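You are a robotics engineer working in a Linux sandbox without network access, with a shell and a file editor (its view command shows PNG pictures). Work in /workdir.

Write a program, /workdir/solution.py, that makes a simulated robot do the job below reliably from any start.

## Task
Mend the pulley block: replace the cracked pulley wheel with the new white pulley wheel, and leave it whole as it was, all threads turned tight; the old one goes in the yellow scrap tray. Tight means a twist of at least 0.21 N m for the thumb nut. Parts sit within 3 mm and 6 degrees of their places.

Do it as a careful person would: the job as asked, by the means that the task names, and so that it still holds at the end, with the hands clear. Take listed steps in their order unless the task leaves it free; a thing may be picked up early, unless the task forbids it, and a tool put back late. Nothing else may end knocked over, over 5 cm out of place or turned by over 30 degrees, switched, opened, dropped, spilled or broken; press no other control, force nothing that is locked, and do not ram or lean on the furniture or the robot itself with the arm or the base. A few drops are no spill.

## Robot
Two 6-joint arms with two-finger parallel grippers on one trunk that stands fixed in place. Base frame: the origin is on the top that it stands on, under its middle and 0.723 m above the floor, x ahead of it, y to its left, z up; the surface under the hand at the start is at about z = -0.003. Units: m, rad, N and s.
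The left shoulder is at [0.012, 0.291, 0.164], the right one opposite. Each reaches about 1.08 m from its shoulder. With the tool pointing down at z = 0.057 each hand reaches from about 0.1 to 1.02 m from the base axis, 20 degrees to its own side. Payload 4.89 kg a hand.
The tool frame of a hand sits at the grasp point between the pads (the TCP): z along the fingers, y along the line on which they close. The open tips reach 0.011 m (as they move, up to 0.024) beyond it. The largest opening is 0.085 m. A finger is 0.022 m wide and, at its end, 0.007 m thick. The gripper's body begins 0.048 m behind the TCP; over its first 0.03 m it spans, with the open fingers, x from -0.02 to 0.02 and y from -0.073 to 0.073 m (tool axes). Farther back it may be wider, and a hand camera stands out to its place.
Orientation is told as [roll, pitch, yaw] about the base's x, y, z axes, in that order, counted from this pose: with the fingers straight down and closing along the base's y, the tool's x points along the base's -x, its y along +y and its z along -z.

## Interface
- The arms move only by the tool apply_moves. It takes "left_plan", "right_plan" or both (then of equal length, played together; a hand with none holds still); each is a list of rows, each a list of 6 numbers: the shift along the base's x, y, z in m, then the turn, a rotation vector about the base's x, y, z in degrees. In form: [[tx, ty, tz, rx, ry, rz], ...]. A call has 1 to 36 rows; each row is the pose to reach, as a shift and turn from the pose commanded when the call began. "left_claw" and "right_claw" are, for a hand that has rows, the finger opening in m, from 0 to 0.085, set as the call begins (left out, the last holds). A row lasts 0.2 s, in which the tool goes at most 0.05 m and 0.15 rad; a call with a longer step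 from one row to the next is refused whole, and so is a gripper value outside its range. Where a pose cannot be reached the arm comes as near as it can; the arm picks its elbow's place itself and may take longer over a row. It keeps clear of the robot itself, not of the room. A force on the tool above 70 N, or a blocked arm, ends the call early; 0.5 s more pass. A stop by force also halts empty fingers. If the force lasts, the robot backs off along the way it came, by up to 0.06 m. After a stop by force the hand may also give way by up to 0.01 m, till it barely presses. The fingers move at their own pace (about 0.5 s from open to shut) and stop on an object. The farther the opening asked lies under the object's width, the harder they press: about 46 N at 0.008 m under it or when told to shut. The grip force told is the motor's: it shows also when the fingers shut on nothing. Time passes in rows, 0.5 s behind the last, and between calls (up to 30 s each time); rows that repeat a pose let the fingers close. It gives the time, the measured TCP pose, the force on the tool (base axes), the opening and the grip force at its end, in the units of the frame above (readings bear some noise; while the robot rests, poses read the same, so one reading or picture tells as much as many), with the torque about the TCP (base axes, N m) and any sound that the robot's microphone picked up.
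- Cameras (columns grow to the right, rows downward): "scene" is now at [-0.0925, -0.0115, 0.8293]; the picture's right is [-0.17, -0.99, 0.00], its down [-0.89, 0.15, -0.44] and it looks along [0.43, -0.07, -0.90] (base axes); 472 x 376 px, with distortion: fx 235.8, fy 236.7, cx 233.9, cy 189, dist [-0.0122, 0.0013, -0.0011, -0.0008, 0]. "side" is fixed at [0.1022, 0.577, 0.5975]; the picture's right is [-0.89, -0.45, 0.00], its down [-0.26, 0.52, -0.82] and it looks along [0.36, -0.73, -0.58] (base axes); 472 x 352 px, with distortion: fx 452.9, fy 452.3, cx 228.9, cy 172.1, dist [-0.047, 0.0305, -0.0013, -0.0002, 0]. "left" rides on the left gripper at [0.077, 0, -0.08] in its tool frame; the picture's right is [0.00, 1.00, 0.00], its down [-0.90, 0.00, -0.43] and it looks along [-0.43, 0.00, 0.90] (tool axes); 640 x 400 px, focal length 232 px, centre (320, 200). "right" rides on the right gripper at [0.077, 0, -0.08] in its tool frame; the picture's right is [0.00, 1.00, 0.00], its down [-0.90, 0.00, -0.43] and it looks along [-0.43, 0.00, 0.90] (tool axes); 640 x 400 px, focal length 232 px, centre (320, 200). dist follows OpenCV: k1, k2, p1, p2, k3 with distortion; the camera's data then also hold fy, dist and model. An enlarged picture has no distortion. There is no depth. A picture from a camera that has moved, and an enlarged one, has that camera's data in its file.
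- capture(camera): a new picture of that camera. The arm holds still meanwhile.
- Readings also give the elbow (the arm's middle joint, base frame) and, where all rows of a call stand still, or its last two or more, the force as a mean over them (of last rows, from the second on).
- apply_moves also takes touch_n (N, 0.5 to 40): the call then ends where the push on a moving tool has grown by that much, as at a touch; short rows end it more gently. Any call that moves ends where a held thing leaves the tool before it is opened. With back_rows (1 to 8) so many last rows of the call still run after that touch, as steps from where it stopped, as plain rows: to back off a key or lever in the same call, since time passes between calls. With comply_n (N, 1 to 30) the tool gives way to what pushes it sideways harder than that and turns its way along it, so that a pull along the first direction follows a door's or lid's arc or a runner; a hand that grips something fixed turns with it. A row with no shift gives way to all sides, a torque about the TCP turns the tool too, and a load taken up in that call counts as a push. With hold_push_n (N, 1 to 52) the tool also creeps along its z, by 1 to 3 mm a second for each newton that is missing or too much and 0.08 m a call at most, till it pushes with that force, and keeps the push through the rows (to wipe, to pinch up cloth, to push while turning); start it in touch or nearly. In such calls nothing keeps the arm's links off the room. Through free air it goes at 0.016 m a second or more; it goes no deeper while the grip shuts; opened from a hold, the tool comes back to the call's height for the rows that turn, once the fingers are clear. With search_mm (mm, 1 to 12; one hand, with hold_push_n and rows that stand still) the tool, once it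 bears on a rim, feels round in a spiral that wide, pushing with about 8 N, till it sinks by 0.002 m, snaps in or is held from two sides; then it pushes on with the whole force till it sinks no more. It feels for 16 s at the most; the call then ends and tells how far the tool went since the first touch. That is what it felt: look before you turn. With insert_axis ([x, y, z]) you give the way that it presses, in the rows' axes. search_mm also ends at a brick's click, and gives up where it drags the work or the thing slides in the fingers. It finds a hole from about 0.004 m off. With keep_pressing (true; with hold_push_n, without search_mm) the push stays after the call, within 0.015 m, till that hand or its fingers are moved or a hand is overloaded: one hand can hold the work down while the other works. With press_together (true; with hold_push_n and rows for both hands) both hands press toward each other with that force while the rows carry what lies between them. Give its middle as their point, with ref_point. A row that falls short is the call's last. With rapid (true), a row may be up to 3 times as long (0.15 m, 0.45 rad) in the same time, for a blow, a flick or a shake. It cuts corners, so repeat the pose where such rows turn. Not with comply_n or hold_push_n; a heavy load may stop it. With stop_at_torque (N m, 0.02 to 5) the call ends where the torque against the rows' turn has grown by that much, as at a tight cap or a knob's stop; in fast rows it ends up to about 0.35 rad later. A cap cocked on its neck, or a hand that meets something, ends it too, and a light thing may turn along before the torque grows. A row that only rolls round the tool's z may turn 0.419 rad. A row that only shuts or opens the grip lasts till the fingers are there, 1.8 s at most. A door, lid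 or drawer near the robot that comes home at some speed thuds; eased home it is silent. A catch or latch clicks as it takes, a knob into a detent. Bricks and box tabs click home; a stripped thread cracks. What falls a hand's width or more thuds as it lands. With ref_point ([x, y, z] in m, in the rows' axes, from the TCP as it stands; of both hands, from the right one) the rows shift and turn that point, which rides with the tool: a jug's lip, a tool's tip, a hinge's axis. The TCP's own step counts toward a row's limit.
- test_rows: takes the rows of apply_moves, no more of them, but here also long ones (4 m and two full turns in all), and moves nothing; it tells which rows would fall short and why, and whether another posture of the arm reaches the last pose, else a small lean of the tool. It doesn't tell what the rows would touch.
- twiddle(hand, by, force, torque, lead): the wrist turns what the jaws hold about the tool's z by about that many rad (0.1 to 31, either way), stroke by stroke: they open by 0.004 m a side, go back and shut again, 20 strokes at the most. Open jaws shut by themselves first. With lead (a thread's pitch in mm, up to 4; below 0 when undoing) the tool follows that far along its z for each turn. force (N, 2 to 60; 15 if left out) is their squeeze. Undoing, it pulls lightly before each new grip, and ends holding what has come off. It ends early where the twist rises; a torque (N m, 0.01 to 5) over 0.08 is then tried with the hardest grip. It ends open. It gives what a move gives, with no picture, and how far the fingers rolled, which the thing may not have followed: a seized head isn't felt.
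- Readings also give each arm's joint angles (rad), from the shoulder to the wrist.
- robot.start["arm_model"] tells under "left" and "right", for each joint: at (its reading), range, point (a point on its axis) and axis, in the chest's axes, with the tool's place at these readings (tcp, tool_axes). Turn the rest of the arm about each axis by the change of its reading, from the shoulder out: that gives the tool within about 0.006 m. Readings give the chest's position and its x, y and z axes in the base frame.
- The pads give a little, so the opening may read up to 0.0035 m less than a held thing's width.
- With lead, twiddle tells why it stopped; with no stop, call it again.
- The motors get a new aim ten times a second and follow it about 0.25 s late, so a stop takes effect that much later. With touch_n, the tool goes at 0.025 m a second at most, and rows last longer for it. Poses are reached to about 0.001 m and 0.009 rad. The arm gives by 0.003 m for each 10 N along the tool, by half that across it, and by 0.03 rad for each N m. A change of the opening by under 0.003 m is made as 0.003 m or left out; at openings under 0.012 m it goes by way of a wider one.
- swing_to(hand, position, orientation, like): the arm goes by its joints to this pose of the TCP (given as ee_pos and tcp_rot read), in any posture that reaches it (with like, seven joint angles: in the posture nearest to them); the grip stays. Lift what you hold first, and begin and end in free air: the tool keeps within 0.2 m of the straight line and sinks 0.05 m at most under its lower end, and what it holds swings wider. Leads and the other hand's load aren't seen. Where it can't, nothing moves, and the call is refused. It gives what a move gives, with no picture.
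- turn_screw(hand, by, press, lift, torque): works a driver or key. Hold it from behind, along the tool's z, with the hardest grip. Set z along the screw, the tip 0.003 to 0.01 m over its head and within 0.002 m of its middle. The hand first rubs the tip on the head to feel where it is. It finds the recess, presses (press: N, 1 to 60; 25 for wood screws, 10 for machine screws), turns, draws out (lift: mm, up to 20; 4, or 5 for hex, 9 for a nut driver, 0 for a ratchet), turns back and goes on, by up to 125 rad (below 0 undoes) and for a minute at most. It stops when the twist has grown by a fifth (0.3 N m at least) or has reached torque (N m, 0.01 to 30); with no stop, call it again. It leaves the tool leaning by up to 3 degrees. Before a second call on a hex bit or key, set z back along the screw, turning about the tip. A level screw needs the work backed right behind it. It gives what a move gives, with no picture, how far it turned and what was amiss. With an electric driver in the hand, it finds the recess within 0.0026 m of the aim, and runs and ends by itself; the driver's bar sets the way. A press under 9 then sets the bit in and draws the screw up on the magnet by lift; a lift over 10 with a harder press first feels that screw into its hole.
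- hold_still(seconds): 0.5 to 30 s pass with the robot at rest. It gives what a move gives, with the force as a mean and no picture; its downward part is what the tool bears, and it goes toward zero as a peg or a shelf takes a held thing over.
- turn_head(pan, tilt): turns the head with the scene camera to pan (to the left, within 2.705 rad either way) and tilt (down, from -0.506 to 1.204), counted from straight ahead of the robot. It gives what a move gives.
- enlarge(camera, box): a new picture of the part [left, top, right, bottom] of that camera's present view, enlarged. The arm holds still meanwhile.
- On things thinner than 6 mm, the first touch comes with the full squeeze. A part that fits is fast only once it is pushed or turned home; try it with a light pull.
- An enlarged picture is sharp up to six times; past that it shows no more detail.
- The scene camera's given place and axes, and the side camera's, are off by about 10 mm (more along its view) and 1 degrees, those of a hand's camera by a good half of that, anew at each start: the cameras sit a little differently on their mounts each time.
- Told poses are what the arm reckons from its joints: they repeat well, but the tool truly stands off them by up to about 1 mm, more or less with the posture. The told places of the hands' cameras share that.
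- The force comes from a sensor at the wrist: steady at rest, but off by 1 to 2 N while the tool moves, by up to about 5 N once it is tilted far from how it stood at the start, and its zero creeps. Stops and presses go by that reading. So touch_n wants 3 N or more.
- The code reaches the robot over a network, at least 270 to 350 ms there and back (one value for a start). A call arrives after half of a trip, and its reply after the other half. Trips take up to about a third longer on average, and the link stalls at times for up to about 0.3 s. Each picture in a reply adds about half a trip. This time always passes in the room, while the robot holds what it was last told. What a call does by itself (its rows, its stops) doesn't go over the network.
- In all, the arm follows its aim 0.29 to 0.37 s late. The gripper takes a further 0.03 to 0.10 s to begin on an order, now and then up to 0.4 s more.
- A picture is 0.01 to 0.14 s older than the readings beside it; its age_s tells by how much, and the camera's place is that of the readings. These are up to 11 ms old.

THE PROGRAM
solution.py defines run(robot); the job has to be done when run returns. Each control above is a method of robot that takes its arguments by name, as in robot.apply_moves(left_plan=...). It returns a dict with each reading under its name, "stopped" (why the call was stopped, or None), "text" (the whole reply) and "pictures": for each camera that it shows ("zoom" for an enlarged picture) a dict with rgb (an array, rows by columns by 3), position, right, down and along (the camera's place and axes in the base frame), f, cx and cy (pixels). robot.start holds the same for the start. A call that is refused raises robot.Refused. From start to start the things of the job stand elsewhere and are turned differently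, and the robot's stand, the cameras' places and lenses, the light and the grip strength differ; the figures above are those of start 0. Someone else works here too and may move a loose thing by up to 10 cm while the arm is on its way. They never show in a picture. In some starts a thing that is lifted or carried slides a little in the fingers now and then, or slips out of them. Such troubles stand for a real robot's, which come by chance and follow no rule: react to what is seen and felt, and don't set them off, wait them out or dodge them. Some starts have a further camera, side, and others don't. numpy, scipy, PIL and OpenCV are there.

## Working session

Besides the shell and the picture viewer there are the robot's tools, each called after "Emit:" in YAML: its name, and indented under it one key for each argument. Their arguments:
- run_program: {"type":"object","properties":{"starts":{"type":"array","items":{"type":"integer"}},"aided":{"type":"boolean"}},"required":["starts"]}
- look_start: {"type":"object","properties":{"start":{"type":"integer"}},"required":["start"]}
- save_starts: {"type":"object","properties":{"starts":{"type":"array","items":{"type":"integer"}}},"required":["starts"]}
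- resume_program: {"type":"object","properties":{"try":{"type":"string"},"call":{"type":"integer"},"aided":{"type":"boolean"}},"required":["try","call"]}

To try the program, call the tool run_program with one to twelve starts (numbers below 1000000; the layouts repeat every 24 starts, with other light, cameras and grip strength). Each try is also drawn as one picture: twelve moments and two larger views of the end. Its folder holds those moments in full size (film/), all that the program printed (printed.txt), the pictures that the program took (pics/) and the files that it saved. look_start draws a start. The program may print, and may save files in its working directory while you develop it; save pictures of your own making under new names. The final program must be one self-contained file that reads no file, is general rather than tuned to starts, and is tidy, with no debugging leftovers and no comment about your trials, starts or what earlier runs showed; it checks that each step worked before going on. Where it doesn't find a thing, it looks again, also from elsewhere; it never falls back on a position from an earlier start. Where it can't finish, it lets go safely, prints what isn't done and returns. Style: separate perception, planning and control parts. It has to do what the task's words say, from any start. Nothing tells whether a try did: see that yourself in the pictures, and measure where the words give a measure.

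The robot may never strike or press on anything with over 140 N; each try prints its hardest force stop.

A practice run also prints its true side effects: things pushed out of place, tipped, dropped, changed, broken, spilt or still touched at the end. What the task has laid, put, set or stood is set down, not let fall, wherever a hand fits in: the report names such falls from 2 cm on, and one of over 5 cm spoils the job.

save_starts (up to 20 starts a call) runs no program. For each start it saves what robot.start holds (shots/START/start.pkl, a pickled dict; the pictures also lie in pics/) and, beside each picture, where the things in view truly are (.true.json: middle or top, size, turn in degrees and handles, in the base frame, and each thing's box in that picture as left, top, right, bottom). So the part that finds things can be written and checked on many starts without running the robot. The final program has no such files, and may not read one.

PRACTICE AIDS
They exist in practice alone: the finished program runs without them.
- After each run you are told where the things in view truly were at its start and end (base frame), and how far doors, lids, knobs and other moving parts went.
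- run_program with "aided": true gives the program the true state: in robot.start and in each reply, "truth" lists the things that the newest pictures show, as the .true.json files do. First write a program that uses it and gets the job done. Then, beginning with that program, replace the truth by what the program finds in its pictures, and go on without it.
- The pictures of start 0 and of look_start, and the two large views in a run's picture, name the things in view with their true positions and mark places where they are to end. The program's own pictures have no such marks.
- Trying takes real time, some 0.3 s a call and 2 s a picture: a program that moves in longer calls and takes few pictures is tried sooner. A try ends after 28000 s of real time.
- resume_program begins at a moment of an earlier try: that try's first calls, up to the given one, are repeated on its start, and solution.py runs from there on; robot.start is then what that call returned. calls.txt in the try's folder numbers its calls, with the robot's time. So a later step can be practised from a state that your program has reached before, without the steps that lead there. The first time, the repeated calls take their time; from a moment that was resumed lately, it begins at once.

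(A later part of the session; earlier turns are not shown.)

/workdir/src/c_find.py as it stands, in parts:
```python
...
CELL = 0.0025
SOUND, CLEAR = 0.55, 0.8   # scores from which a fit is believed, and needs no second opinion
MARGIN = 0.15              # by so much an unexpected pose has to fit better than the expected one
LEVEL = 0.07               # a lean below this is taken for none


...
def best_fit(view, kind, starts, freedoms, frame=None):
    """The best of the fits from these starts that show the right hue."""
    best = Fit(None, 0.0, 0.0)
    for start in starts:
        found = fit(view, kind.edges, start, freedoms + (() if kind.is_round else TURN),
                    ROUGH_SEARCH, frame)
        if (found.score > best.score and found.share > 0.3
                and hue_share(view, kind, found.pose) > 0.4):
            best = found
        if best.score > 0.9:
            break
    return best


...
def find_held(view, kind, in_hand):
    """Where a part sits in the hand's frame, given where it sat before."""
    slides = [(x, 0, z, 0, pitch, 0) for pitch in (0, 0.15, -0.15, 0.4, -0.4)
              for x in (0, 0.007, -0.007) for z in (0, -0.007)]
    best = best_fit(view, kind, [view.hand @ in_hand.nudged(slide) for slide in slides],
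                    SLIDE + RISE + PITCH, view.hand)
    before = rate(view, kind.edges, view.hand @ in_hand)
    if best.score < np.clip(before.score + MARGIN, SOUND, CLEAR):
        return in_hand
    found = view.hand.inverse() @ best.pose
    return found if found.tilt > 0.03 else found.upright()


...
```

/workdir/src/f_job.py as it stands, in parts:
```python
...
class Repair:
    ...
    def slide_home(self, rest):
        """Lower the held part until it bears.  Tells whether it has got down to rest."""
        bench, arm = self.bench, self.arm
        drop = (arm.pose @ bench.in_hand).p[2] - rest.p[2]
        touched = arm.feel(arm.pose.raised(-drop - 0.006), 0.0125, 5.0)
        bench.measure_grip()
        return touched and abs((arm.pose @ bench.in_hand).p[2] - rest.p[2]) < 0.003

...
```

Emit:
run_program:
  starts: [26,3,7,10,12,15,18,19,21,22]
  aided: true

```text
start 26: the program ran to its end; ended at 900 s after 472 calls; force stops 0; side effects: none; picture: runs/012_start26/film.png
truly, at the start (base frame, m): pulley wheel middle [0.219, -0.234, 0.014], turned 137.0 degrees; pulley wheel middle [0.283, -0.065, 0.039], turned -89.0 degrees; pulley cover middle [0.283, -0.065, 0.056], turned -89.0 degrees; distance sleeve middle [0.283, -0.003, 0.03], turned -89.0 degrees; distance sleeve middle [0.284, -0.127, 0.03], turned -89.0 degrees; thumb nut middle [0.283, -0.003, 0.069], turned -89.0 degrees; thumb nut middle [0.284, -0.127, 0.069], turned -89.0 degrees; cracked pulley wheel middle [0.283, -0.065, 0.019], turned -89.0 degrees; yellow scrap tray top [0.412, 0.071, 0.008], turned -89.0 degrees; pulley block leaflet middle [0.623, -0.062, 0.127], turned -89.0 degrees; orange sock middle [0.523, -0.389, 0.013], its own corners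 (two of the hem, then the upper outer ends) [[0.44, -0.43, 0.004], [0.537, -0.414, 0.021], [0.52, -0.4, 0.0], [0.531, -0.345, 0.0]], the middle of its top edge [0.528, -0.337, 0.025], 38% lying open; sock tray middle [0.506, -0.388, 0.007], turned -89.0 degrees; napkin middle [0.552, 0.275, 0.011], its own corners [[0.587, 0.247, 0.0], [0.491, 0.232, -0.005], [0.488, 0.318, 0.038], [0.594, 0.273, -0.005]], 25% lying open; scrap tray middle [0.412, 0.071, 0.016], turned -89.0 degrees; orange sock middle [0.284, -0.418, 0.023], its own corners (two of the hem, then the upper outer ends) [[0.252, -0.469, 0.004], [0.317, -0.381, 0.003], [0.28, -0.361, 0.0], [0.334, -0.384, 0.009]], the middle of its top edge [0.31, -0.452, 0.026], 28% lying open; face cloth middle [0.409, 0.281, 0.019], its own corners [[0.431, 0.229, 0.023], [0.375, 0.277, -0.003], [0.397, 0.218, 0.001], [0.515, 0.293, -0.003]], 24% lying open
truly, at the end (base frame, m): pulley wheel middle [0.283, -0.065, 0.019], turned 136.0 degrees; pulley wheel middle [0.283, -0.065, 0.039], turned -44.0 degrees; pulley cover middle [0.283, -0.065, 0.056], turned -90.0 degrees; distance sleeve middle [0.283, -0.003, 0.03], turned -90.0 degrees; distance sleeve middle [0.283, -0.127, 0.03], turned -90.0 degrees; thumb nut middle [0.283, -0.003, 0.069], turned -13.0 degrees; thumb nut middle [0.283, -0.127, 0.069], turned 4.0 degrees; cracked pulley wheel middle [0.411, 0.07, 0.018], turned -89.0 degrees; yellow scrap tray top [0.412, 0.071, 0.008], turned -89.0 degrees; pulley plate middle [0.283, -0.065, 0.039], turned -90.0 degrees; pulley block board middle [0.353, -0.064, 0.002], turned -89.0 degrees; scrap tray middle [0.412, 0.071, 0.016], turned -89.0 degrees; orange sock middle [0.523, -0.389, 0.013], its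 own corners (two of the hem, then the upper outer ends) [[0.44, -0.43, 0.004], [0.537, -0.414, 0.021], [0.52, -0.4, 0.0], [0.531, -0.345, 0.0]], the middle of its top edge [0.528, -0.337, 0.025], 38% lying open; orange sock middle [0.284, -0.418, 0.023], its own corners (two of the hem, then the upper outer ends) [[0.252, -0.469, 0.004], [0.317, -0.381, 0.003], [0.28, -0.361, 0.0], [0.334, -0.384, 0.009]], the middle of its top edge [0.31, -0.452, 0.026], 28% lying open; sock tray middle [0.506, -0.388, 0.007], turned -89.0 degrees; pulley block leaflet middle [0.623, -0.062, 0.127], turned -89.0 degrees
Trying again: the wheel has moved.
The left thumb nut is tightened to 0.35 N m.
The right thumb nut is tightened to 0.32 N m.
The pulley block is mended.
sim 899.4 real 1257

start 3: the program ran to its end; ended at 846 s after 424 calls; force stops 0; side effects: none; picture: runs/012_start3/film.png
truly, at the start (base frame, m): pulley wheel middle [0.297, -0.263, 0.01], turned -50.0 degrees; pulley wheel middle [0.299, -0.081, 0.035], turned -95.0 degrees; pulley cover middle [0.299, -0.081, 0.052], turned -95.0 degrees; distance sleeve middle [0.303, -0.019, 0.026], turned -95.0 degrees; distance sleeve middle [0.294, -0.142, 0.026], turned -95.0 degrees; thumb nut middle [0.303, -0.019, 0.065], turned -95.0 degrees; thumb nut middle [0.294, -0.142, 0.065], turned -95.0 degrees; cracked pulley wheel middle [0.299, -0.081, 0.015], turned -95.0 degrees; yellow scrap tray top [0.439, 0.044, 0.004], turned -95.0 degrees; pulley block leaflet middle [0.637, -0.108, 0.123], turned -95.0 degrees; scrap tray middle [0.439, 0.044, 0.012], turned -95.0 degrees; orange sock middle [0.508, -0.425, 0.01], its own corners (two of the hem, then the upper outer ends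) [[0.422, -0.458, 0.0], [0.52, -0.451, 0.017], [0.504, -0.435, -0.004], [0.52, -0.382, -0.004]], the middle of its top edge [0.518, -0.373, 0.021], 38% lying open; sock tray middle [0.492, -0.422, 0.003], turned -95.0 degrees; napkin middle [0.596, 0.235, 0.007], its own corners [[0.628, 0.203, -0.004], [0.532, 0.197, -0.009], [0.536, 0.283, 0.035], [0.638, 0.228, -0.009]], 25% lying open; orange sock middle [0.268, -0.433, 0.019], its own corners (two of the hem, then the upper outer ends) [[0.232, -0.48, 0.0], [0.304, -0.398, -0.001], [0.269, -0.375, -0.004], [0.321, -0.403, 0.005]], the middle of its top edge [0.291, -0.468, 0.023], 28% lying open; face cloth middle [0.455, 0.253, 0.015], its own corners [[0.472, 0.199, 0.019], [0.421, 0.252, -0.006], [0.437, 0.191, -0.003], [0.561, 0.255, -0.007]], 24% lying open
truly, at the end (base frame, m): pulley wheel middle [0.298, -0.081, 0.015], turned -51.0 degrees; pulley wheel middle [0.298, -0.081, 0.035], turned -95.0 degrees; pulley cover middle [0.297, -0.081, 0.052], turned -95.0 degrees; distance sleeve middle [0.303, -0.02, 0.026], turned -95.0 degrees; distance sleeve middle [0.292, -0.143, 0.026], turned -95.0 degrees; thumb nut middle [0.303, -0.02, 0.065], turned -46.0 degrees; thumb nut middle [0.292, -0.143, 0.065], turned 90.0 degrees; cracked pulley wheel middle [0.438, 0.043, 0.014], turned -94.0 degrees; yellow scrap tray top [0.438, 0.043, 0.004], turned -95.0 degrees; pulley plate middle [0.298, -0.081, 0.035], turned -95.0 degrees; pulley block board middle [0.368, -0.086, -0.002], turned -95.0 degrees; scrap tray middle [0.438, 0.043, 0.012], turned -95.0 degrees; orange sock middle [0.508, -0.425, 0.01], its own corners (two of the hem, then the upper outer ends) [[0.422, -0.458, 0.0], [0.52, -0.451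, 0.017], [0.504, -0.435, -0.004], [0.52, -0.382, -0.004]], the middle of its top edge [0.518, -0.373, 0.021], 38% lying open; orange sock middle [0.268, -0.433, 0.019], its own corners (two of the hem, then the upper outer ends) [[0.232, -0.48, 0.0], [0.304, -0.398, -0.001], [0.269, -0.375, -0.004], [0.321, -0.403, 0.005]], the middle of its top edge [0.291, -0.468, 0.023], 28% lying open; sock tray middle [0.492, -0.422, 0.003], turned -95.0 degrees; linen tray middle [0.271, -0.429, 0.003], turned -95.0 degrees
The left thumb nut is tightened to 0.31 N m.
The right thumb nut is tightened to 0.33 N m.
The pulley block is mended.
sim 846.0 real 1275

start 7: the program ran to its end; ended at 885 s after 452 calls; force stops 0; side effects: none; picture: runs/012_start7/film.png
truly, at the start (base frame, m): pulley wheel middle [0.2, -0.085, 0.015], turned 9.0 degrees; pulley wheel middle [0.28, -0.094, 0.04], turned -92.0 degrees; pulley cover middle [0.28, -0.094, 0.057], turned -92.0 degrees; distance sleeve middle [0.282, -0.032, 0.031], turned -92.0 degrees; distance sleeve middle [0.278, -0.156, 0.031], turned -92.0 degrees; thumb nut middle [0.282, -0.032, 0.07], turned -92.0 degrees; thumb nut middle [0.278, -0.156, 0.07], turned -92.0 degrees; cracked pulley wheel middle [0.28, -0.094, 0.02], turned -92.0 degrees; yellow scrap tray top [0.414, 0.036, 0.009], turned -92.0 degrees; orange sock middle [0.505, -0.428, 0.014], its own corners (two of the hem, then the upper outer ends) [[0.42, -0.466, 0.005], [0.518, -0.454, 0.022], [0.501, -0.439, 0.001], [0.515, -0.385, 0.001]], the middle of its top edge [0.512, -0.376, 0.026], 38% lying open; sock tray middle [0.488, -0.426, 0.008], turned -92.0 degrees; pulley block leaflet middle [0.619, -0.106,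 0.128], turned -92.0 degrees; scrap tray middle [0.414, 0.036, 0.017], turned -92.0 degrees; napkin middle [0.563, 0.234, 0.012], its own corners [[0.596, 0.204, 0.001], [0.5, 0.194, -0.004], [0.501, 0.28, 0.039], [0.605, 0.23, -0.004]], 25% lying open; face cloth middle [0.421, 0.246, 0.02], its own corners [[0.441, 0.193, 0.024], [0.387, 0.244, -0.002], [0.406, 0.184, 0.002], [0.527, 0.253, -0.002]], 24% lying open; orange sock middle [0.265, -0.447, 0.024], its own corners (two of the hem, then the upper outer ends) [[0.231, -0.496, 0.005], [0.299, -0.411, 0.004], [0.263, -0.389, 0.001], [0.316, -0.415, 0.01]], the middle of its top edge [0.29, -0.482, 0.027], 28% lying open
truly, at the end (base frame, m): pulley wheel middle [0.279, -0.094, 0.02], turned 83.0 degrees; pulley wheel middle [0.279, -0.094, 0.04], turned -48.0 degrees; pulley cover middle [0.279, -0.094, 0.057], turned -93.0 degrees; distance sleeve middle [0.282, -0.032, 0.031], turned -93.0 degrees; distance sleeve middle [0.276, -0.156, 0.031], turned -92.0 degrees; thumb nut middle [0.282, -0.033, 0.07], turned -43.0 degrees; thumb nut middle [0.277, -0.156, 0.07], turned 1.0 degrees; cracked pulley wheel middle [0.414, 0.035, 0.019], turned -92.0 degrees; yellow scrap tray top [0.414, 0.036, 0.009], turned -92.0 degrees; pulley plate middle [0.279, -0.094, 0.04], turned -92.0 degrees; pulley block board middle [0.349, -0.097, 0.003], turned -92.0 degrees; scrap tray middle [0.414, 0.036, 0.017], turned -92.0 degrees; orange sock middle [0.505, -0.428, 0.014], its own corners (two of the hem, then the upper outer ends) [[0.42, -0.466, 0.005], [0.518, -0.454, 0.022], [0.501, -0.439, 0.001], [0.515, -0.385, 0.001]], the middle of its top edge [0.512, -0.376, 0.026], 38% lying open; sock tray middle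 [0.488, -0.426, 0.008], turned -92.0 degrees; orange sock middle [0.265, -0.447, 0.024], its own corners (two of the hem, then the upper outer ends) [[0.231, -0.496, 0.005], [0.299, -0.411, 0.004], [0.263, -0.389, 0.001], [0.316, -0.415, 0.01]], the middle of its top edge [0.29, -0.482, 0.027], 28% lying open; pulley block leaflet middle [0.619, -0.106, 0.128], turned -92.0 degrees
Trying again: the left thumb nut has moved.
The left thumb nut is tightened to 0.34 N m.
The right thumb nut is tightened to 0.35 N m.
The pulley block is mended.
sim 884.5 real 1271

start 10: the program ran to its end; ended at 859 s after 429 calls; force stops 0; side effects: none; picture: runs/012_start10/film.png
truly, at the start (base frame, m): pulley wheel middle [0.27, -0.211, 0.011], turned -66.0 degrees; pulley wheel middle [0.313, -0.06, 0.036], turned -90.0 degrees; pulley cover middle [0.313, -0.06, 0.052], turned -90.0 degrees; distance sleeve middle [0.313, 0.002, 0.026], turned -90.0 degrees; distance sleeve middle [0.313, -0.122, 0.026], turned -90.0 degrees; thumb nut middle [0.313, 0.002, 0.066], turned -90.0 degrees; thumb nut middle [0.313, -0.122, 0.066], turned -90.0 degrees; cracked pulley wheel middle [0.313, -0.06, 0.016], turned -90.0 degrees; yellow scrap tray top [0.443, 0.075, 0.005], turned -90.0 degrees; scrap tray middle [0.443, 0.075, 0.013], turned -90.0 degrees; pulley block leaflet middle [0.653, -0.06, 0.124], turned -90.0 degrees; orange sock middle [0.55, -0.386, 0.01], its own corners (two of the hem, then the upper outer ends) [[0.467, -0.426, 0.001], [0.565, -0.411, 0.018], [0.547, -0.397, -0.003], [0.559, -0.342, -0.003]], the middle of its top edge [0.556, -0.334, 0.022], 38% lying open; sock tray middle [0.534, -0.385, 0.004], turned -90.0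 degrees; pulley block board middle [0.383, -0.06, -0.001], turned -90.0 degrees; pulley plate middle [0.313, -0.06, 0.036], turned -90.0 degrees; orange sock middle [0.311, -0.414, 0.02], its own corners (two of the hem, then the upper outer ends) [[0.279, -0.464, 0.001], [0.344, -0.377, 0.0], [0.308, -0.356, -0.003], [0.362, -0.38, 0.006]], the middle of its top edge [0.338, -0.447, 0.023], 28% lying open
truly, at the end (base frame, m): pulley wheel middle [0.314, -0.06, 0.016], turned -66.0 degrees; pulley wheel middle [0.314, -0.06, 0.036], turned -60.0 degrees; pulley cover middle [0.314, -0.059, 0.052], turned -90.0 degrees; distance sleeve middle [0.314, 0.002, 0.026], turned -90.0 degrees; distance sleeve middle [0.313, -0.122, 0.026], turned -90.0 degrees; thumb nut middle [0.314, 0.002, 0.066], turned -85.0 degrees; thumb nut middle [0.313, -0.122, 0.066], turned 3.0 degrees; cracked pulley wheel middle [0.443, 0.075, 0.015], turned -90.0 degrees; yellow scrap tray top [0.443, 0.075, 0.005], turned -90.0 degrees; pulley plate middle [0.314, -0.06, 0.036], turned -90.0 degrees; pulley block board middle [0.384, -0.06, -0.001], turned -90.0 degrees; scrap tray middle [0.443, 0.075, 0.013], turned -90.0 degrees; orange sock middle [0.55, -0.386, 0.01], its own corners (two of the hem, then the upper outer ends) [[0.467, -0.426, 0.001], [0.565, -0.411, 0.018], [0.547, -0.397, -0.003], [0.559, -0.342, -0.003]], the middle of its top edge [0.556, -0.334, 0.022], 38% lying open; orange sock middle [0.311, -0.414, 0.02], its own corners (two of the hem, then the upper outer ends) [[0.279, -0.464, 0.001], [0.344, -0.377, 0.0], [0.308, -0.356, -0.003], [0.362, -0.38, 0.006]], the middle of its top edge [0.338, -0.447, 0.023], 28% lying open; sock tray middle [0.534, -0.385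, 0.004], turned -90.0 degrees; pulley block leaflet middle [0.653, -0.06, 0.124], turned -90.0 degrees
The left thumb nut is tightened to 0.39 N m.
The right thumb nut is tightened to 0.35 N m.
The pulley block is mended.
sim 859.1 real 1198

start 12: the program ran to its end; ended at 847 s after 444 calls; force stops 0; side effects: none; picture: runs/012_start12/film.png
truly, at the start (base frame, m): pulley wheel middle [0.243, -0.12, 0.016], turned -116.0 degrees; pulley wheel middle [0.303, 0.043, 0.041], turned -90.0 degrees; pulley cover middle [0.303, 0.043, 0.058], turned -90.0 degrees; distance sleeve middle [0.303, 0.105, 0.032], turned -90.0 degrees; thumb nut middle [0.303, 0.105, 0.071], turned -90.0 degrees; thumb nut middle [0.303, -0.019, 0.071], turned -90.0 degrees; cracked pulley wheel middle [0.303, 0.043, 0.021], turned -90.0 degrees; yellow scrap tray top [0.433, 0.178, 0.01], turned -90.0 degrees; napkin middle [0.576, 0.381, 0.014], its own corners [[0.61, 0.352, 0.002], [0.514, 0.338, -0.003], [0.512, 0.424, 0.041], [0.617, 0.377, -0.003]], 25% lying open; face cloth middle [0.433, 0.388, 0.021], its own corners [[0.454, 0.336, 0.025], [0.399, 0.385, 0.0], [0.42, 0.325, 0.003], [0.539, 0.398, -0.001]], 24% lying open; pulley block leaflet middle [0.642, 0.043, 0.13], turned -90.0 degrees; orange sock middle [0.538, -0.283, 0.016], its own corners (two of the hem, then the upper outer ends) [[0.455, -0.323, 0.007], [0.553, -0.309, 0.023], [0.535, -0.294, 0.002], [0.547, -0.239, 0.002]], the middle of its top edge [0.544, -0.231, 0.027], 38% lying open; scrap tray middle [0.433, 0.178, 0.018], turned -90.0 degrees; sock tray middle [0.522, -0.282, 0.009], turned -90.0 degrees; orange sock middle [0.299, -0.31, 0.025], its own corners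 (two of the hem, then the upper outer ends) [[0.267, -0.36, 0.007], [0.332, -0.273, 0.005], [0.296, -0.252, 0.003], [0.35, -0.276, 0.011]], the middle of its top edge [0.325, -0.344, 0.029], 28% lying open; linen tray middle [0.302, -0.307, 0.009], turned -90.0 degrees
truly, at the end (base frame, m): pulley wheel middle [0.303, 0.044, 0.021], turned -116.0 degrees; pulley wheel middle [0.303, 0.044, 0.041], turned -44.0 degrees; pulley cover middle [0.303, 0.044, 0.058], turned -90.0 degrees; distance sleeve middle [0.304, 0.106, 0.032], turned -91.0 degrees; distance sleeve middle [0.302, -0.018, 0.032], turned -91.0 degrees; thumb nut middle [0.304, 0.106, 0.071], turned -40.0 degrees; thumb nut middle [0.302, -0.018, 0.071], turned -20.0 degrees; cracked pulley wheel middle [0.433, 0.177, 0.02], turned -91.0 degrees; yellow scrap tray top [0.433, 0.178, 0.01], turned -90.0 degrees; pulley plate middle [0.303, 0.044, 0.041], turned -91.0 degrees; pulley block board middle [0.373, 0.043, 0.004], turned -90.0 degrees; scrap tray middle [0.433, 0.178, 0.018], turned -90.0 degrees; orange sock middle [0.299, -0.31, 0.025], its own corners (two of the hem, then the upper outer ends) [[0.267, -0.36, 0.007], [0.332, -0.273, 0.005], [0.296, -0.252, 0.003], [0.35, -0.276, 0.011]], the middle of its top edge [0.325, -0.344, 0.029], 28% lying open; pulley block leaflet middle [0.642, 0.043, 0.13], turned -90.0 degrees; orange sock middle [0.538, -0.283, 0.016], its own corners (two of the hem, then the upper outer ends) [[0.455, -0.323, 0.007], [0.553, -0.309, 0.023], [0.535, -0.294, 0.002], [0.547, -0.239, 0.002]], the middle of its top edge [0.544, -0.231, 0.027], 38% lying open; linen tray middle [0.302, -0.307, 0.009], turned -90.0 degrees
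The left thumb nut is tightened to 0.34 N m.
The right thumb nut is tightened to 0.32 N m.
The pulley block is mended.
sim 847.2 real 1279

start 15: the program ran to its end; ended at 844 s after 452 calls; force stops 0; side effects: none; picture: runs/012_start15/film.png
truly, at the start (base frame, m): pulley wheel middle [0.23, -0.103, 0.01], turned 60.0 degrees; pulley wheel middle [0.325, -0.047, 0.035], turned -86.0 degrees; pulley cover middle [0.325, -0.047, 0.052], turned -86.0 degrees; distance sleeve middle [0.321, 0.015, 0.026], turned -86.0 degrees; thumb nut middle [0.321, 0.015, 0.066], turned -86.0 degrees; thumb nut middle [0.329, -0.109, 0.066], turned -86.0 degrees; cracked pulley wheel middle [0.325, -0.047, 0.015], turned -86.0 degrees; yellow scrap tray top [0.446, 0.096, 0.004], turned -86.0 degrees; orange sock middle [0.582, -0.358, 0.01], its own corners (two of the hem, then the upper outer ends) [[0.501, -0.403, 0.001], [0.598, -0.382, 0.017], [0.579, -0.369, -0.003], [0.588, -0.313, -0.003]], the middle of its top edge [0.584, -0.306, 0.021], 38% lying open; sock tray middle [0.565, -0.358, 0.004], turned -86.0 degrees; pulley block leaflet middle [0.664, -0.026, 0.124], turned -86.0 degrees; scrap tray middle [0.446, 0.096, 0.013], turned -86.0 degrees; orange sock middle [0.345, -0.4, 0.02], its own corners (two of the hem, then the upper outer ends) [[0.316, -0.452, 0.001], [0.375, -0.361, -0.001], [0.338, -0.343, -0.003], [0.393, -0.363, 0.005]], the middle of its top edge [0.373, -0.432, 0.023], 28% lying open; linen tray middle [0.347, -0.397, 0.004], turned -86.0 degrees; napkin middle [0.575, 0.307, 0.008], its own corners [[0.611, 0.281, -0.003], [0.516, 0.261, -0.008], [0.509, 0.347, 0.035], [0.617, 0.307, -0.008]], 25% lying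 open; pulley block board middle [0.395, -0.043, -0.001], turned -86.0 degrees
truly, at the end (base frame, m): pulley wheel middle [0.324, -0.047, 0.015], turned 60.0 degrees; pulley wheel middle [0.324, -0.047, 0.035], turned -42.0 degrees; pulley cover middle [0.324, -0.047, 0.052], turned -87.0 degrees; distance sleeve middle [0.321, 0.015, 0.026], turned -87.0 degrees; distance sleeve middle [0.328, -0.109, 0.026], turned -87.0 degrees; thumb nut middle [0.321, 0.015, 0.066], turned -94.0 degrees; thumb nut middle [0.327, -0.109, 0.066], turned 5.0 degrees; cracked pulley wheel middle [0.445, 0.095, 0.014], turned -86.0 degrees; yellow scrap tray top [0.445, 0.096, 0.004], turned -86.0 degrees; pulley plate middle [0.324, -0.047, 0.036], turned -87.0 degrees; pulley block board middle [0.394, -0.043, -0.001], turned -86.0 degrees; scrap tray middle [0.445, 0.096, 0.013], turned -86.0 degrees; orange sock middle [0.345, -0.4, 0.02], its own corners (two of the hem, then the upper outer ends) [[0.316, -0.452, 0.001], [0.375, -0.361, -0.001], [0.338, -0.343, -0.003], [0.393, -0.363, 0.005]], the middle of its top edge [0.373, -0.432, 0.023], 28% lying open; orange sock middle [0.582, -0.358, 0.01], its own corners (two of the hem, then the upper outer ends) [[0.501, -0.403, 0.001], [0.598, -0.382, 0.017], [0.579, -0.369, -0.003], [0.588, -0.313, -0.003]], the middle of its top edge [0.584, -0.306, 0.021], 38% lying open; linen tray middle [0.347, -0.397, 0.004], turned -86.0 degrees; pulley block leaflet middle [0.664, -0.026, 0.124], turned -86.0 degrees
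Trying again: the left thumb nut has moved.
The left thumb nut is tightened to 0.31 N m.
The right thumb nut is tightened to 0.40 N m.
The pulley block is mended.
sim 843.5 real 1227

start 18: the program ran to its end; ended at 909 s after 447 calls; force stops 0; side effects: none; picture: runs/012_start18/film.png
truly, at the start (base frame, m): pulley wheel middle [0.224, -0.201, 0.017], turned -47.0 degrees; pulley wheel middle [0.312, -0.072, 0.042], turned -91.0 degrees; pulley cover middle [0.312, -0.072, 0.059], turned -91.0 degrees; distance sleeve middle [0.313, -0.01, 0.033], turned -91.0 degrees; distance sleeve middle [0.311, -0.134, 0.033], turned -91.0 degrees; thumb nut middle [0.313, -0.01, 0.072], turned -91.0 degrees; thumb nut middle [0.311, -0.134, 0.072], turned -91.0 degrees; cracked pulley wheel middle [0.312, -0.072, 0.022], turned -91.0 degrees; yellow scrap tray top [0.444, 0.062, 0.011], turned -91.0 degrees; pulley block leaflet middle [0.652, -0.077, 0.131], turned -91.0 degrees; scrap tray middle [0.444, 0.062, 0.019], turned -91.0 degrees; orange sock middle [0.543, -0.401, 0.017], its own corners (two of the hem, then the upper outer ends) [[0.46, -0.44, 0.008], [0.557, -0.427, 0.024], [0.54, -0.412, 0.003], [0.553, -0.357, 0.003]], the middle of its top edge [0.55, -0.349, 0.028], 38% lying open; sock tray middle [0.527, -0.4, 0.01], turned -91.0 degrees; pulley block board middle [0.382, -0.073, 0.005], turned -91.0 degrees; napkin middle [0.589, 0.262, 0.015], its own corners [[0.622, 0.233, 0.003], [0.526, 0.221, -0.002], [0.526, 0.307, 0.042], [0.63, 0.258, -0.002]], 25% lying open; pulley plate middle [0.312, -0.072, 0.042], turned -91.0 degrees
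truly, at the end (base frame, m): pulley wheel middle [0.311, -0.071, 0.022], turned -47.0 degrees; pulley wheel middle [0.311, -0.071, 0.042], turned -46.0 degrees; pulley cover middle [0.311, -0.071, 0.059], turned -91.0 degrees; distance sleeve middle [0.313, -0.009, 0.033], turned -91.0 degrees; distance sleeve middle [0.31, -0.133, 0.033], turned -91.0 degrees; thumb nut middle [0.313, -0.009, 0.072], turned -24.0 degrees; thumb nut middle [0.31, -0.133, 0.072], turned -47.0 degrees; cracked pulley wheel middle [0.443, 0.061, 0.021], turned -91.0 degrees; yellow scrap tray top [0.444, 0.062, 0.011], turned -91.0 degrees; pulley plate middle [0.312, -0.071, 0.042], turned -91.0 degrees; pulley block board middle [0.382, -0.073, 0.005], turned -91.0 degrees; scrap tray middle [0.444, 0.062, 0.019], turned -91.0 degrees; orange sock middle [0.543, -0.401, 0.017], its own corners (two of the hem, then the upper outer ends) [[0.46, -0.44, 0.008], [0.557, -0.427, 0.024], [0.54, -0.412, 0.003], [0.553, -0.357, 0.003]], the middle of its top edge [0.55, -0.349, 0.028], 38% lying open; sock tray middle [0.527, -0.4, 0.01], turned -91.0 degrees; orange sock middle [0.304, -0.425, 0.026], its own corners (two of the hem, then the upper outer ends) [[0.271, -0.474, 0.008], [0.337, -0.388, 0.006], [0.301, -0.367, 0.004], [0.355, -0.392, 0.012]], the middle of its top edge [0.33, -0.459, 0.03], 28% lying open; pulley block leaflet middle [0.652, -0.077, 0.131], turned -91.0 degrees
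The left thumb nut is tightened to 0.33 N m.
Trying again: the right thumb nut has moved.
The right thumb nut is tightened to 0.39 N m.
The pulley block is mended.
sim 908.4 real 1252

start 19: the program ran to its end; ended at 836 s after 440 calls; force stops 0; side effects: none; picture: runs/012_start19/film.png
truly, at the start (base frame, m): pulley wheel middle [0.382, -0.076, 0.009], turned -110.0 degrees; pulley wheel middle [0.288, -0.072, 0.034], turned -88.0 degrees; pulley cover middle [0.288, -0.072, 0.051], turned -88.0 degrees; distance sleeve middle [0.285, -0.01, 0.025], turned -88.0 degrees; thumb nut middle [0.285, -0.01, 0.064], turned -88.0 degrees; thumb nut middle [0.29, -0.134, 0.064], turned -88.0 degrees; cracked pulley wheel middle [0.288, -0.072, 0.014], turned -88.0 degrees; yellow scrap tray top [0.412, 0.068, 0.003], turned -88.0 degrees; orange sock middle [0.537, -0.388, 0.009], its own corners (two of the hem, then the upper outer ends) [[0.456, -0.432, 0.0], [0.553, -0.413, 0.016], [0.534, -0.399, -0.004], [0.544, -0.344, -0.005]], the middle of its top edge [0.541, -0.336, 0.02], 38% lying open; sock tray middle [0.521, -0.388, 0.003], turned -88.0 degrees; pulley block leaflet middle [0.627, -0.058, 0.123], turned -88.0 degrees; scrap tray middle [0.412, 0.068, 0.012], turned -88.0 degrees; face cloth middle [0.402, 0.278, 0.014], its own corners [[0.426, 0.227, 0.018], [0.369, 0.273, -0.007], [0.392, 0.214, -0.004], [0.508, 0.293, -0.007]], 24% lying open; orange sock middle [0.299, -0.425, 0.019], its own corners (two of the hem, then the upper outer ends) [[0.27, -0.477, 0.0], [0.331, -0.387, -0.002], [0.294, -0.368, -0.004], [0.349, -0.39, 0.004]], the middle of its top edge [0.327, -0.458, 0.022], 28% lying open; pulley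 block board middle [0.358, -0.069, -0.002], turned -88.0 degrees; napkin middle [0.545, 0.277, 0.007], its own corners [[0.581, 0.249, -0.005], [0.486, 0.232, -0.009], [0.48, 0.318, 0.034], [0.587, 0.275, -0.009]], 25% lying open
truly, at the end (base frame, m): pulley wheel middle [0.287, -0.07, 0.014], turned -109.0 degrees; pulley wheel middle [0.287, -0.07, 0.034], turned -93.0 degrees; pulley cover middle [0.288, -0.07, 0.051], turned -88.0 degrees; distance sleeve middle [0.285, -0.008, 0.025], turned -88.0 degrees; distance sleeve middle [0.289, -0.132, 0.025], turned -88.0 degrees; thumb nut middle [0.286, -0.009, 0.064], turned 6.0 degrees; thumb nut middle [0.29, -0.133, 0.064], turned 6.0 degrees; cracked pulley wheel middle [0.412, 0.068, 0.013], turned -88.0 degrees; yellow scrap tray top [0.412, 0.069, 0.003], turned -88.0 degrees; pulley plate middle [0.288, -0.071, 0.035], turned -88.0 degrees; pulley block board middle [0.358, -0.068, -0.002], turned -88.0 degrees; scrap tray middle [0.412, 0.069, 0.012], turned -88.0 degrees; orange sock middle [0.537, -0.388, 0.009], its own corners (two of the hem, then the upper outer ends) [[0.456, -0.432, 0.0], [0.553, -0.413, 0.016], [0.534, -0.399, -0.004], [0.544, -0.344, -0.005]], the middle of its top edge [0.541, -0.336, 0.02], 38% lying open; orange sock middle [0.299, -0.425, 0.019], its own corners (two of the hem, then the upper outer ends) [[0.27, -0.477, 0.0], [0.331, -0.387, -0.002], [0.294, -0.368, -0.004], [0.349, -0.39, 0.004]], the middle of its top edge [0.327, -0.458, 0.022], 28% lying open; sock tray middle [0.521, -0.388, 0.003], turned -88.0 degrees; pulley block leaflet middle [0.627, -0.058, 0.123], turned -88.0 degrees
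The left thumb nut is tightened to 0.32 N m.
Trying again: the right thumb nut is not in the fingers.
The right thumb nut is tightened to 0.34 N m.
The pulley block is mended.
sim 835.9 real 1161

start 21: the program ran to its end; ended at 882 s after 452 calls; force stops 0; side effects: none; picture: runs/012_start21/film.png
truly, at the start (base frame, m): pulley wheel middle [0.208, -0.153, 0.013], turned -62.0 degrees; pulley wheel middle [0.293, -0.024, 0.038], turned -89.0 degrees; pulley cover middle [0.293, -0.024, 0.055], turned -89.0 degrees; distance sleeve middle [0.292, 0.038, 0.029], turned -89.0 degrees; distance sleeve middle [0.294, -0.086, 0.029], turned -89.0 degrees; thumb nut middle [0.292, 0.038, 0.068], turned -89.0 degrees; thumb nut middle [0.294, -0.086, 0.068], turned -89.0 degrees; cracked pulley wheel middle [0.293, -0.024, 0.018], turned -89.0 degrees; yellow scrap tray top [0.421, 0.113, 0.007], turned -89.0 degrees; napkin middle [0.559, 0.319, 0.011], its own corners [[0.594, 0.29, -0.001], [0.498, 0.275, -0.006], [0.495, 0.361, 0.038], [0.601, 0.316, -0.006]], 25% lying open; orange sock middle [0.535, -0.346, 0.013], its own corners (two of the hem, then the upper outer ends) [[0.453, -0.388, 0.004], [0.55, -0.371, 0.02], [0.532, -0.357, -0.001], [0.543, -0.302, -0.001]], the middle of its top edge [0.54, -0.294, 0.024], 38% lying open; pulley block leaflet middle [0.633, -0.018, 0.127], turned -89.0 degrees; sock tray middle [0.519, -0.345, 0.006], turned -89.0 degrees; scrap tray middle [0.421, 0.113, 0.015], turned -89.0 degrees; face cloth middle [0.416, 0.323, 0.018], its own corners [[0.439, 0.272, 0.022], [0.383, 0.319, -0.003], [0.405, 0.26, 0.0], [0.522, 0.336, -0.004]], 24% lying open; orange sock middle [0.297, -0.377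, 0.022], its own corners (two of the hem, then the upper outer ends) [[0.265, -0.428, 0.004], [0.329, -0.339, 0.002], [0.292, -0.319, 0.0], [0.346, -0.343, 0.008]], the middle of its top edge [0.323, -0.41, 0.026], 28% lying open
truly, at the end (base frame, m): pulley wheel middle [0.293, -0.024, 0.018], turned -62.0 degrees; pulley wheel middle [0.293, -0.024, 0.038], turned -45.0 degrees; pulley cover middle [0.293, -0.024, 0.055], turned -90.0 degrees; distance sleeve middle [0.292, 0.038, 0.029], turned -90.0 degrees; distance sleeve middle [0.293, -0.086, 0.029], turned -90.0 degrees; thumb nut middle [0.292, 0.038, 0.068], turned -23.0 degrees; thumb nut middle [0.294, -0.086, 0.068], turned -85.0 degrees; cracked pulley wheel middle [0.421, 0.112, 0.017], turned -89.0 degrees; yellow scrap tray top [0.421, 0.113, 0.007], turned -89.0 degrees; pulley plate middle [0.293, -0.024, 0.038], turned -90.0 degrees; pulley block board middle [0.363, -0.023, 0.001], turned -89.0 degrees; scrap tray middle [0.421, 0.113, 0.015], turned -89.0 degrees; orange sock middle [0.535, -0.346, 0.013], its own corners (two of the hem, then the upper outer ends) [[0.453, -0.388, 0.004], [0.55, -0.371, 0.02], [0.532, -0.357, -0.001], [0.543, -0.302, -0.001]], the middle of its top edge [0.54, -0.294, 0.024], 38% lying open; orange sock middle [0.297, -0.377, 0.022], its own corners (two of the hem, then the upper outer ends) [[0.265, -0.428, 0.004], [0.329, -0.339, 0.002], [0.292, -0.319, 0.0], [0.346, -0.343, 0.008]], the middle of its top edge [0.323, -0.41, 0.026], 28% lying open; sock tray middle [0.519, -0.345, 0.006], turned -89.0 degrees; pulley block leaflet middle [0.633, -0.018, 0.127], turned -89.0 degrees
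Trying again: the new wheel did not go on.
The left thumb nut is tightened to 0.33 N m.
The right thumb nut is tightened to 0.35 N m.
The pulley block is mended.
sim 882.2 real 1227

start 22: the program ran to its end; ended at 882 s after 437 calls; force stops 0; side effects: none; picture: runs/012_start22/film.png
truly, at the start (base frame, m): pulley wheel middle [0.21, -0.092, 0.018], turned 67.0 degrees; pulley wheel middle [0.3, 0.051, 0.043], turned -96.0 degrees; pulley cover middle [0.3, 0.051, 0.059], turned -96.0 degrees; distance sleeve middle [0.307, 0.112, 0.033], turned -96.0 degrees; thumb nut middle [0.307, 0.112, 0.073], turned -96.0 degrees; thumb nut middle [0.293, -0.011, 0.073], turned -96.0 degrees; cracked pulley wheel middle [0.3, 0.051, 0.023], turned -96.0 degrees; yellow scrap tray top [0.444, 0.171, 0.012], turned -96.0 degrees; orange sock middle [0.5, -0.299, 0.017], its own corners (two of the hem, then the upper outer ends) [[0.413, -0.33, 0.008], [0.511, -0.326, 0.025], [0.495, -0.31, 0.004], [0.513, -0.257, 0.004]], the middle of its top edge [0.511, -0.248, 0.029], 38% lying open; pulley block leaflet middle [0.638, 0.014, 0.131], turned -96.0 degrees; sock tray middle [0.484, -0.296, 0.011], turned -96.0 degrees; scrap tray middle [0.444, 0.171, 0.02], turned -96.0 degrees; face cloth middle [0.466, 0.38, 0.023], its own corners [[0.482, 0.325, 0.027], [0.432, 0.38, 0.001], [0.446, 0.318, 0.005], [0.572, 0.378, 0.001]], 24% lying open; napkin middle [0.607, 0.357, 0.015], its own corners [[0.638, 0.325, 0.004], [0.541, 0.322, -0.001], [0.548, 0.407, 0.042], [0.648, 0.349, -0.001]], 25% lying open; pulley block board middle [0.37, 0.043, 0.006], turned -96.0 degrees; orange sock middle [0.259, -0.3, 0.027], its own corners (two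 of the hem, then the upper outer ends) [[0.222, -0.346, 0.008], [0.296, -0.267, 0.007], [0.262, -0.242, 0.004], [0.313, -0.272, 0.013]], the middle of its top edge [0.281, -0.337, 0.03], 28% lying open
truly, at the end (base frame, m): pulley wheel middle [0.299, 0.05, 0.023], turned 68.0 degrees; pulley wheel middle [0.299, 0.05, 0.043], turned -52.0 degrees; pulley cover middle [0.3, 0.049, 0.059], turned -97.0 degrees; distance sleeve middle [0.307, 0.111, 0.033], turned -97.0 degrees; distance sleeve middle [0.292, -0.012, 0.033], turned -97.0 degrees; thumb nut middle [0.307, 0.111, 0.073], turned -49.0 degrees; thumb nut middle [0.292, -0.012, 0.073], turned -31.0 degrees; cracked pulley wheel middle [0.445, 0.17, 0.022], turned -96.0 degrees; yellow scrap tray top [0.444, 0.17, 0.012], turned -96.0 degrees; pulley plate middle [0.3, 0.05, 0.043], turned -97.0 degrees; pulley block board middle [0.369, 0.043, 0.006], turned -96.0 degrees; scrap tray middle [0.444, 0.17, 0.02], turned -96.0 degrees; orange sock middle [0.259, -0.3, 0.027], its own corners (two of the hem, then the upper outer ends) [[0.222, -0.346, 0.008], [0.296, -0.267, 0.007], [0.262, -0.242, 0.004], [0.313, -0.272, 0.013]], the middle of its top edge [0.281, -0.337, 0.03], 28% lying open; orange sock middle [0.5, -0.299, 0.017], its own corners (two of the hem, then the upper outer ends) [[0.413, -0.33, 0.008], [0.511, -0.326, 0.025], [0.495, -0.31, 0.004], [0.513, -0.257, 0.004]], the middle of its top edge [0.511, -0.248, 0.029], 38% lying open; pulley block leaflet middle [0.638, 0.014, 0.131], turned -96.0 degrees; sock tray middle [0.484, -0.296, 0.011], turned -96.0 degrees
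The left thumb nut is tightened to 0.31 N m.
The right thumb nut is tightened to 0.34 N m.
The pulley block is mended.
sim 881.8 real 1306
```

```bash
cd /workdir && cat > sb.sh <<'EOF'
#!/bin/bash
# sb.sh run before after [k-th setback]
f=runs/$1/log.txt; n=$(grep -n "SETBACK" $f | sed -n "${4:-1}p" | cut -d: -f1); sed -n "$((n-$2)),$((n+$3))p" $f | sed 's/stopped in row \([0-9]*\) (left hand): the \(.\{20\}\).*/STOP \1 \2/' | cut -c1-200
EOF
chmod +x sb.sh; ./sb.sh 012_start19 14 12; echo; ./sb.sh 012_start21 18 0
```

```text
[359 675s]   mv  1 0.0 0.0 0.0 [0.0, 0.0, 0.0] {'left_claw': 0.038400000000000004} -> 284.9 -9.0 85.7 [-0.004, -0.008, 1.229] F [-0.5, -0.6, 0.4] Mz 0.01 w 0.0385 0.0 
[360 677s]   mv  5 0.0 0.0 33.4 [0.0, 0.0, 0.0] {} -> 284.5 -8.5 119.0 [-0.004, -0.008, 1.229] F [-0.2, -0.2, -0.5] Mz 0.0 w 0.0385 0.0 
[361 678s]   mv  1 0.0 0.0 0.0 [0.0, 0.0, 0.0] {'left_claw': 0.085} -> 284.5 -8.5 118.9 [-0.004, -0.008, 1.229] F [-0.5, -0.1, -0.4] Mz -0.01 w 0.0851 0.0 
[362 678s] best_fit red 0.028 n2 f2 (285.4 -8.9 56.1 y-87.6 t0.0) s0.96 v1.00 err 0.4 0.1 0.6 thumb nut tilt 0
[362 678s] STEP take right thumb nut
[364 685s]   mv  22 103.2 -191.3 0.2 [0.4, 0.6, -158.0] {'left_claw': 0.085} -> 387.5 -199.6 119.0 [0.004, 0.0, -1.534] F [-0.3, 0.7, 0.4] Mz 0.0 w 0.0851 0.0 
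[365 685s] best_fit red 0.028 n2 f2 (387.7 -199.6 -0.4 y-87.5 t0.0) s1.00 v1.00 err 0.7 0.4 0.1 thumb nut tilt 0
[366 687s]   mv  3 0.2 0.0 0.0 [-0.0, 0.2, 0.3] {'left_claw': 0.04} -> 388.4 -199.6 118.9 [-0.005, 0.002, -1.525] F [-0.3, 0.3, 0.3] Mz 0.0 w 0.0405 0.1 
[367 692s]   mv  20 -0.7 0.0 -91.4 [-0.1, -0.3, -0.2] {'touch_n': 4.0} -> 387.5 -200.1 28.2 [0.002, 0.002, -1.525] F [0.0, -0.4, 1.1] Mz 0.01 w 0.0405 0.1 
[368 692s] best_fit red 0.028 n2 f2 (387.3 -199.4 -0.4 y-87.5 t0.0) s0.96 v1.00 err 0.3 0.6 0.1 thumb nut tilt 0
[369 694s]   mv  3 -0.2 0.7 0.0 [-0.1, 0.1, -0.2] {} -> 387.5 -200.1 28.3 [0.002, 0.002, -1.534] F [-0.2, -0.5, 1.2] Mz 0.01 w 0.0405 0.1 
[370 695s]   mv  1 0.0 0.0 0.0 [0.0, 0.0, 0.0] {'left_claw': 0.016} -> 387.1 -199.3 28.3 [0.004, -0.007, -1.534] F [0.7, -0.1, 2.6] Mz 0.01 w 0.026 39.3 
[371 697s]   mv  5 0.0 0.0 10.0 [0.0, 0.0, 0.0] {} -> 387.7 -199.2 37.8 [0.002, -0.007, -1.534] F [-0.3, 0.1, 0.0] Mz 0.0 w 0.026 39.8 
[372 699s]   mv  8 0.0 0.0 81.3 [0.0, 0.0, 0.0] {} -> 387.3 -199.1 119.0 [0.002, -0.007, -1.534] F [-0.2, 0.0, 0.0] Mz 0.0 w 0.0156 0.1 ['STOP 8 held thing left the 
[372 699s] SETBACK in take the right thumb nut is not in the fingers
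[372 699s] STEP back_off
[373 701s]   mv  3 0.0 0.0 0.0 [0.0, 0.0, 0.0] {} -> 387.2 -199.1 118.9 [0.002, -0.007, -1.534] F [-0.5, 0.0, 0.0] Mz -0.01 w 0.0156 0.0 
[374 702s]   mv  1 0.0 0.0 0.0 [0.0, 0.0, 0.0] {'left_claw': 0.0276} -> 387.2 -199.1 118.8 [0.002, -0.007, -1.534] F [0.0, -0.1, -0.1] Mz 0.0 w 0.0275 0.0 
[375 704s]   mv  3 0.0 0.0 0.3 [0.0, 0.0, 0.0] {} -> 387.2 -199.1 118.8 [0.002, -0.007, -1.534] F [-0.1, 0.4, 0.0] Mz 0.0 w 0.0275 0.1 
[376 706s]   mv  1 0.0 0.0 0.0 [0.0, 0.0, 0.0] {'left_claw': 0.085} -> 387.2 -199.1 119.2 [0.002, -0.007, -1.534] F [-0.2, -0.3, 0.2] Mz 0.01 w 0.0851 0.1 
[376 706s] STEP take right thumb nut
[378 708s]   mv  3 0.1 -0.3 -0.1 [0.4, 0.1, 0.3] {'left_claw': 0.085} -> 387.2 -199.2 119.2 [0.003, 0.002, -1.525] F [0.3, -0.2, 0.1] Mz -0.01 w 0.0851 0.1 
[379 708s] best_fit red 0.028 n2 f2 (387.7 -199.7 -0.4 y-87.5 t0.0) s0.99 v1.00 err 0.7 0.3 0.1 thumb nut tilt 0
[380 710s]   mv  3 0.5 -0.5 0.0 [-0.1, 0.2, -0.2] {'left_claw': 0.04} -> 387.7 -200.1 119.3 [-0.007, 0.002, -1.536] F [0.1, 0.2, 0.6] Mz 0.0 w 0.0405 0.0 
[381 715s]   mv  20 -0.0 0.4 -91.8 [-0.1, -0.4, 0.4] {'touch_n': 4.0} -> 387.8 -199.9 27.4 [0.0, -0.004, -1.529] F [0.1, -0.5, 0.7] Mz 0.02 w 0.0405 0.1 
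[382 715s] best_fit red 0.028 n2 f2 (387.5 -199.4 -0.4 y-87.5 t0.0) s0.98 v1.00 err 0.5 0.6 0.1 thumb nut tilt 0
[383 717s]   mv  3 -0.3 0.5 0.0 [0.2, 0.0, 0.0] {} -> 387.8 -198.8 27.6 [0.0, -0.004, -1.529] F [0.0, 0.1, 0.7] Mz 0.01 w 0.0405 0.0 

[242 458s] STEP mount new wheel
[243 461s]   mv  7 134.7 130.4 -0.2 [0.2, 0.2, -0.2] {} -> 343.2 -23.2 123.0 [0.002, 0.0, -1.55] F [-0.7, -0.9, -1.1] Mz -0.03 w 0.0501 34.7 
[244 461s] locate_block (292.5 -24.4 3.0 y-89.0 t0.0)err 0.5 -0.4 -32.5 pulley plate tilt 0
[245 463s]   mv  4 -50.8 -1.9 0.0 [-0.0, 0.1, -0.1] {} -> 292.7 -25.3 123.2 [-0.005, 0.0, -1.557] F [-0.1, 0.5, -0.6] Mz -0.01 w 0.0501 35.1 
[246 463s] best_fit grey 0.05 n30 f4 (292.7 -24.6 100.6 y-89.2 t0.5) s1.00 v0.86 err -0.3 0.4 0.5 pulley wheel tilt 0
[246 463s] find_held (-0.7 0.1 -22.9 y0.0 t0.0)
[247 467s]   mv  13 -0.3 0.2 -29.3 [0.0, -0.3, 0.3] {'touch_n': 4.0} -> 291.8 -25.3 94.0 [0.003, 0.0, -1.557] F [-0.5, -0.3, -0.3] Mz -0.01 w 0.0501 34.8 
[248 467s] best_fit grey 0.05 n30 f4 (292.0 -24.4 71.5 y-89.2 t0.5) s0.99 v0.86 err -0.0 -0.5 0.5 pulley wheel tilt 0
[248 467s] find_held (-0.7 0.1 -22.9 y0.0 t0.0)
[249 469s]   mv  5 0.6 0.2 -9.1 [-0.0, 0.2, 0.3] {'touch_n': 4.0} -> 292.9 -25.2 84.5 [0.004, 0.0, -1.549] F [-0.6, 0.2, -0.9] Mz 0.0 w 0.0501 34.6 
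[250 475s]   mv  25 0.0 0.0 -59.6 [0.0, 0.0, 0.0] {'touch_n': 5.0} -> 292.3 -24.8 31.1 [0.004, 0.0, -1.549] F [-0.2, -0.4, 0.2] Mz 0.0 w 0.0501 34.7 ["STOP 24 force on the tool ch
[251 475s] best_fit grey 0.05 n30 f4 (292.6 -27.7 5.1 y-88.7 t1.1) s0.83 v0.58 err 0.6 -3.5 -2.9 pulley wheel tilt 0
[251 475s] find_held (2.9 0.2 -26.1 y0.0 t0.0)
[251 475s] STEP feel_for_hole
[252 481s]   mv  3 0.0 0.0 0.0 [0.0, 0.0, 0.0] {'hold_push_n': 8, 'search_mm': 4, 'insert_axis': [0, 0, -1]} -> 294.3 -25.7 30.8 [0.004, 0.002, -1.549] F [-1.2, 0.5, 0.9] Mz -0.02 w 0.0501 34.7 ['the 
[253 482s]   mv  3 0.0 0.0 -2.7 [0.0, 0.0, 0.0] {'touch_n': 5.0} -> 294.3 -25.7 30.8 [0.004, 0.0, -1.549] F [-0.4, 0.2, 0.2] Mz -0.02 w 0.0501 34.2 ["STOP 3 force on the tool ch
[254 482s] best_fit grey 0.05 n30 f4 (294.8 -29.0 4.8 y-88.7 t2.6) s0.75 v0.53 err 0.8 -3.5 -3.2 pulley wheel tilt 0
[254 482s] find_held (2.9 0.2 -26.1 y0.0 t0.0)
[254 482s] SETBACK in mount the new wheel did not go on
```

```bash
cd /workdir && grep -h "held thing" runs/012_start19/log.txt | cut -c150-500; grep -n "^37[123]" runs/012_start19/calls.txt | cut -c1-400; python3 - <<'EOF'
def sub(f,a,b):
    s=open(f).read(); assert s.count(a)==1,(f,a); open(f,'w').write(s.replace(a,b))
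sub('src/c_find.py','np.clip(before.score + MARGIN, SOUND, CLEAR)','np.clip(before.score + MARGIN, SOUND, EXACT)')
sub('src/c_find.py','if best.score > 0.9:','if best.score > EXACT:')
sub('src/c_find.py','''SOUND, CLEAR = 0.55, 0.8   # scores from which a fit is believed, and needs no second opinion
MARGIN = 0.15              # by so much an unexpected pose has to fit better than the expected one
LEVEL = 0.07               # a lean below this is taken for none
''','''SOUND = 0.55    # the score from which a fit is believed,
CLEAR = 0.8     # from which other heights and leans need not be tried,
EXACT = 0.9     # and from which nothing else need be tried
MARGIN = 0.15   # by so much an unexpected pose has to score better than the expected one
LEVEL = 0.07    # a lean below this is taken for none
''')
sub('src/f_job.py','return touched and abs((arm.pose @ bench.in_hand).p[2] - rest.p[2]) < 0.003','return touched and (arm.pose @ bench.in_hand).p[2] < rest.p[2] + 0.003')
EOF
grep -h "find_held" runs/012_*/log.txt | awk '{print $4,$5,$6,$8}' | tr -d '()t' | awk '{ if ($1>1.6||$1<-1.6||$4>0.1) print }' | sort | uniq -c | head -30
```

```text
row 8 (left hand): the held thing left the tool; the commanded pose is now the measured one']
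371:371 697.2 s apply_moves
372:372 699.4 s apply_moves
373:373 701.0 s apply_moves
      1 -0.4 -0.1 -27.6 2.6
      1 -0.6 -0.1 -27.3 2.7
      1 -0.6 -0.1 -27.3 2.8
      1 -1.6 0.4 -27.7 2.1
      1 -1.7 0.4 -27.6 2.1
      1 -1.7 0.4 -27.7 2.1
      1 -1.8 0.0 -27.5 0.0
      1 0.2 0.2 -26.6 1.9
      1 0.5 0.2 -27.0 1.8
      1 2.7 -0.4 -25.1 1.8
      1 2.8 0.1 -26.0 2.3
      2 2.9 0.2 -26.1 0.0
```

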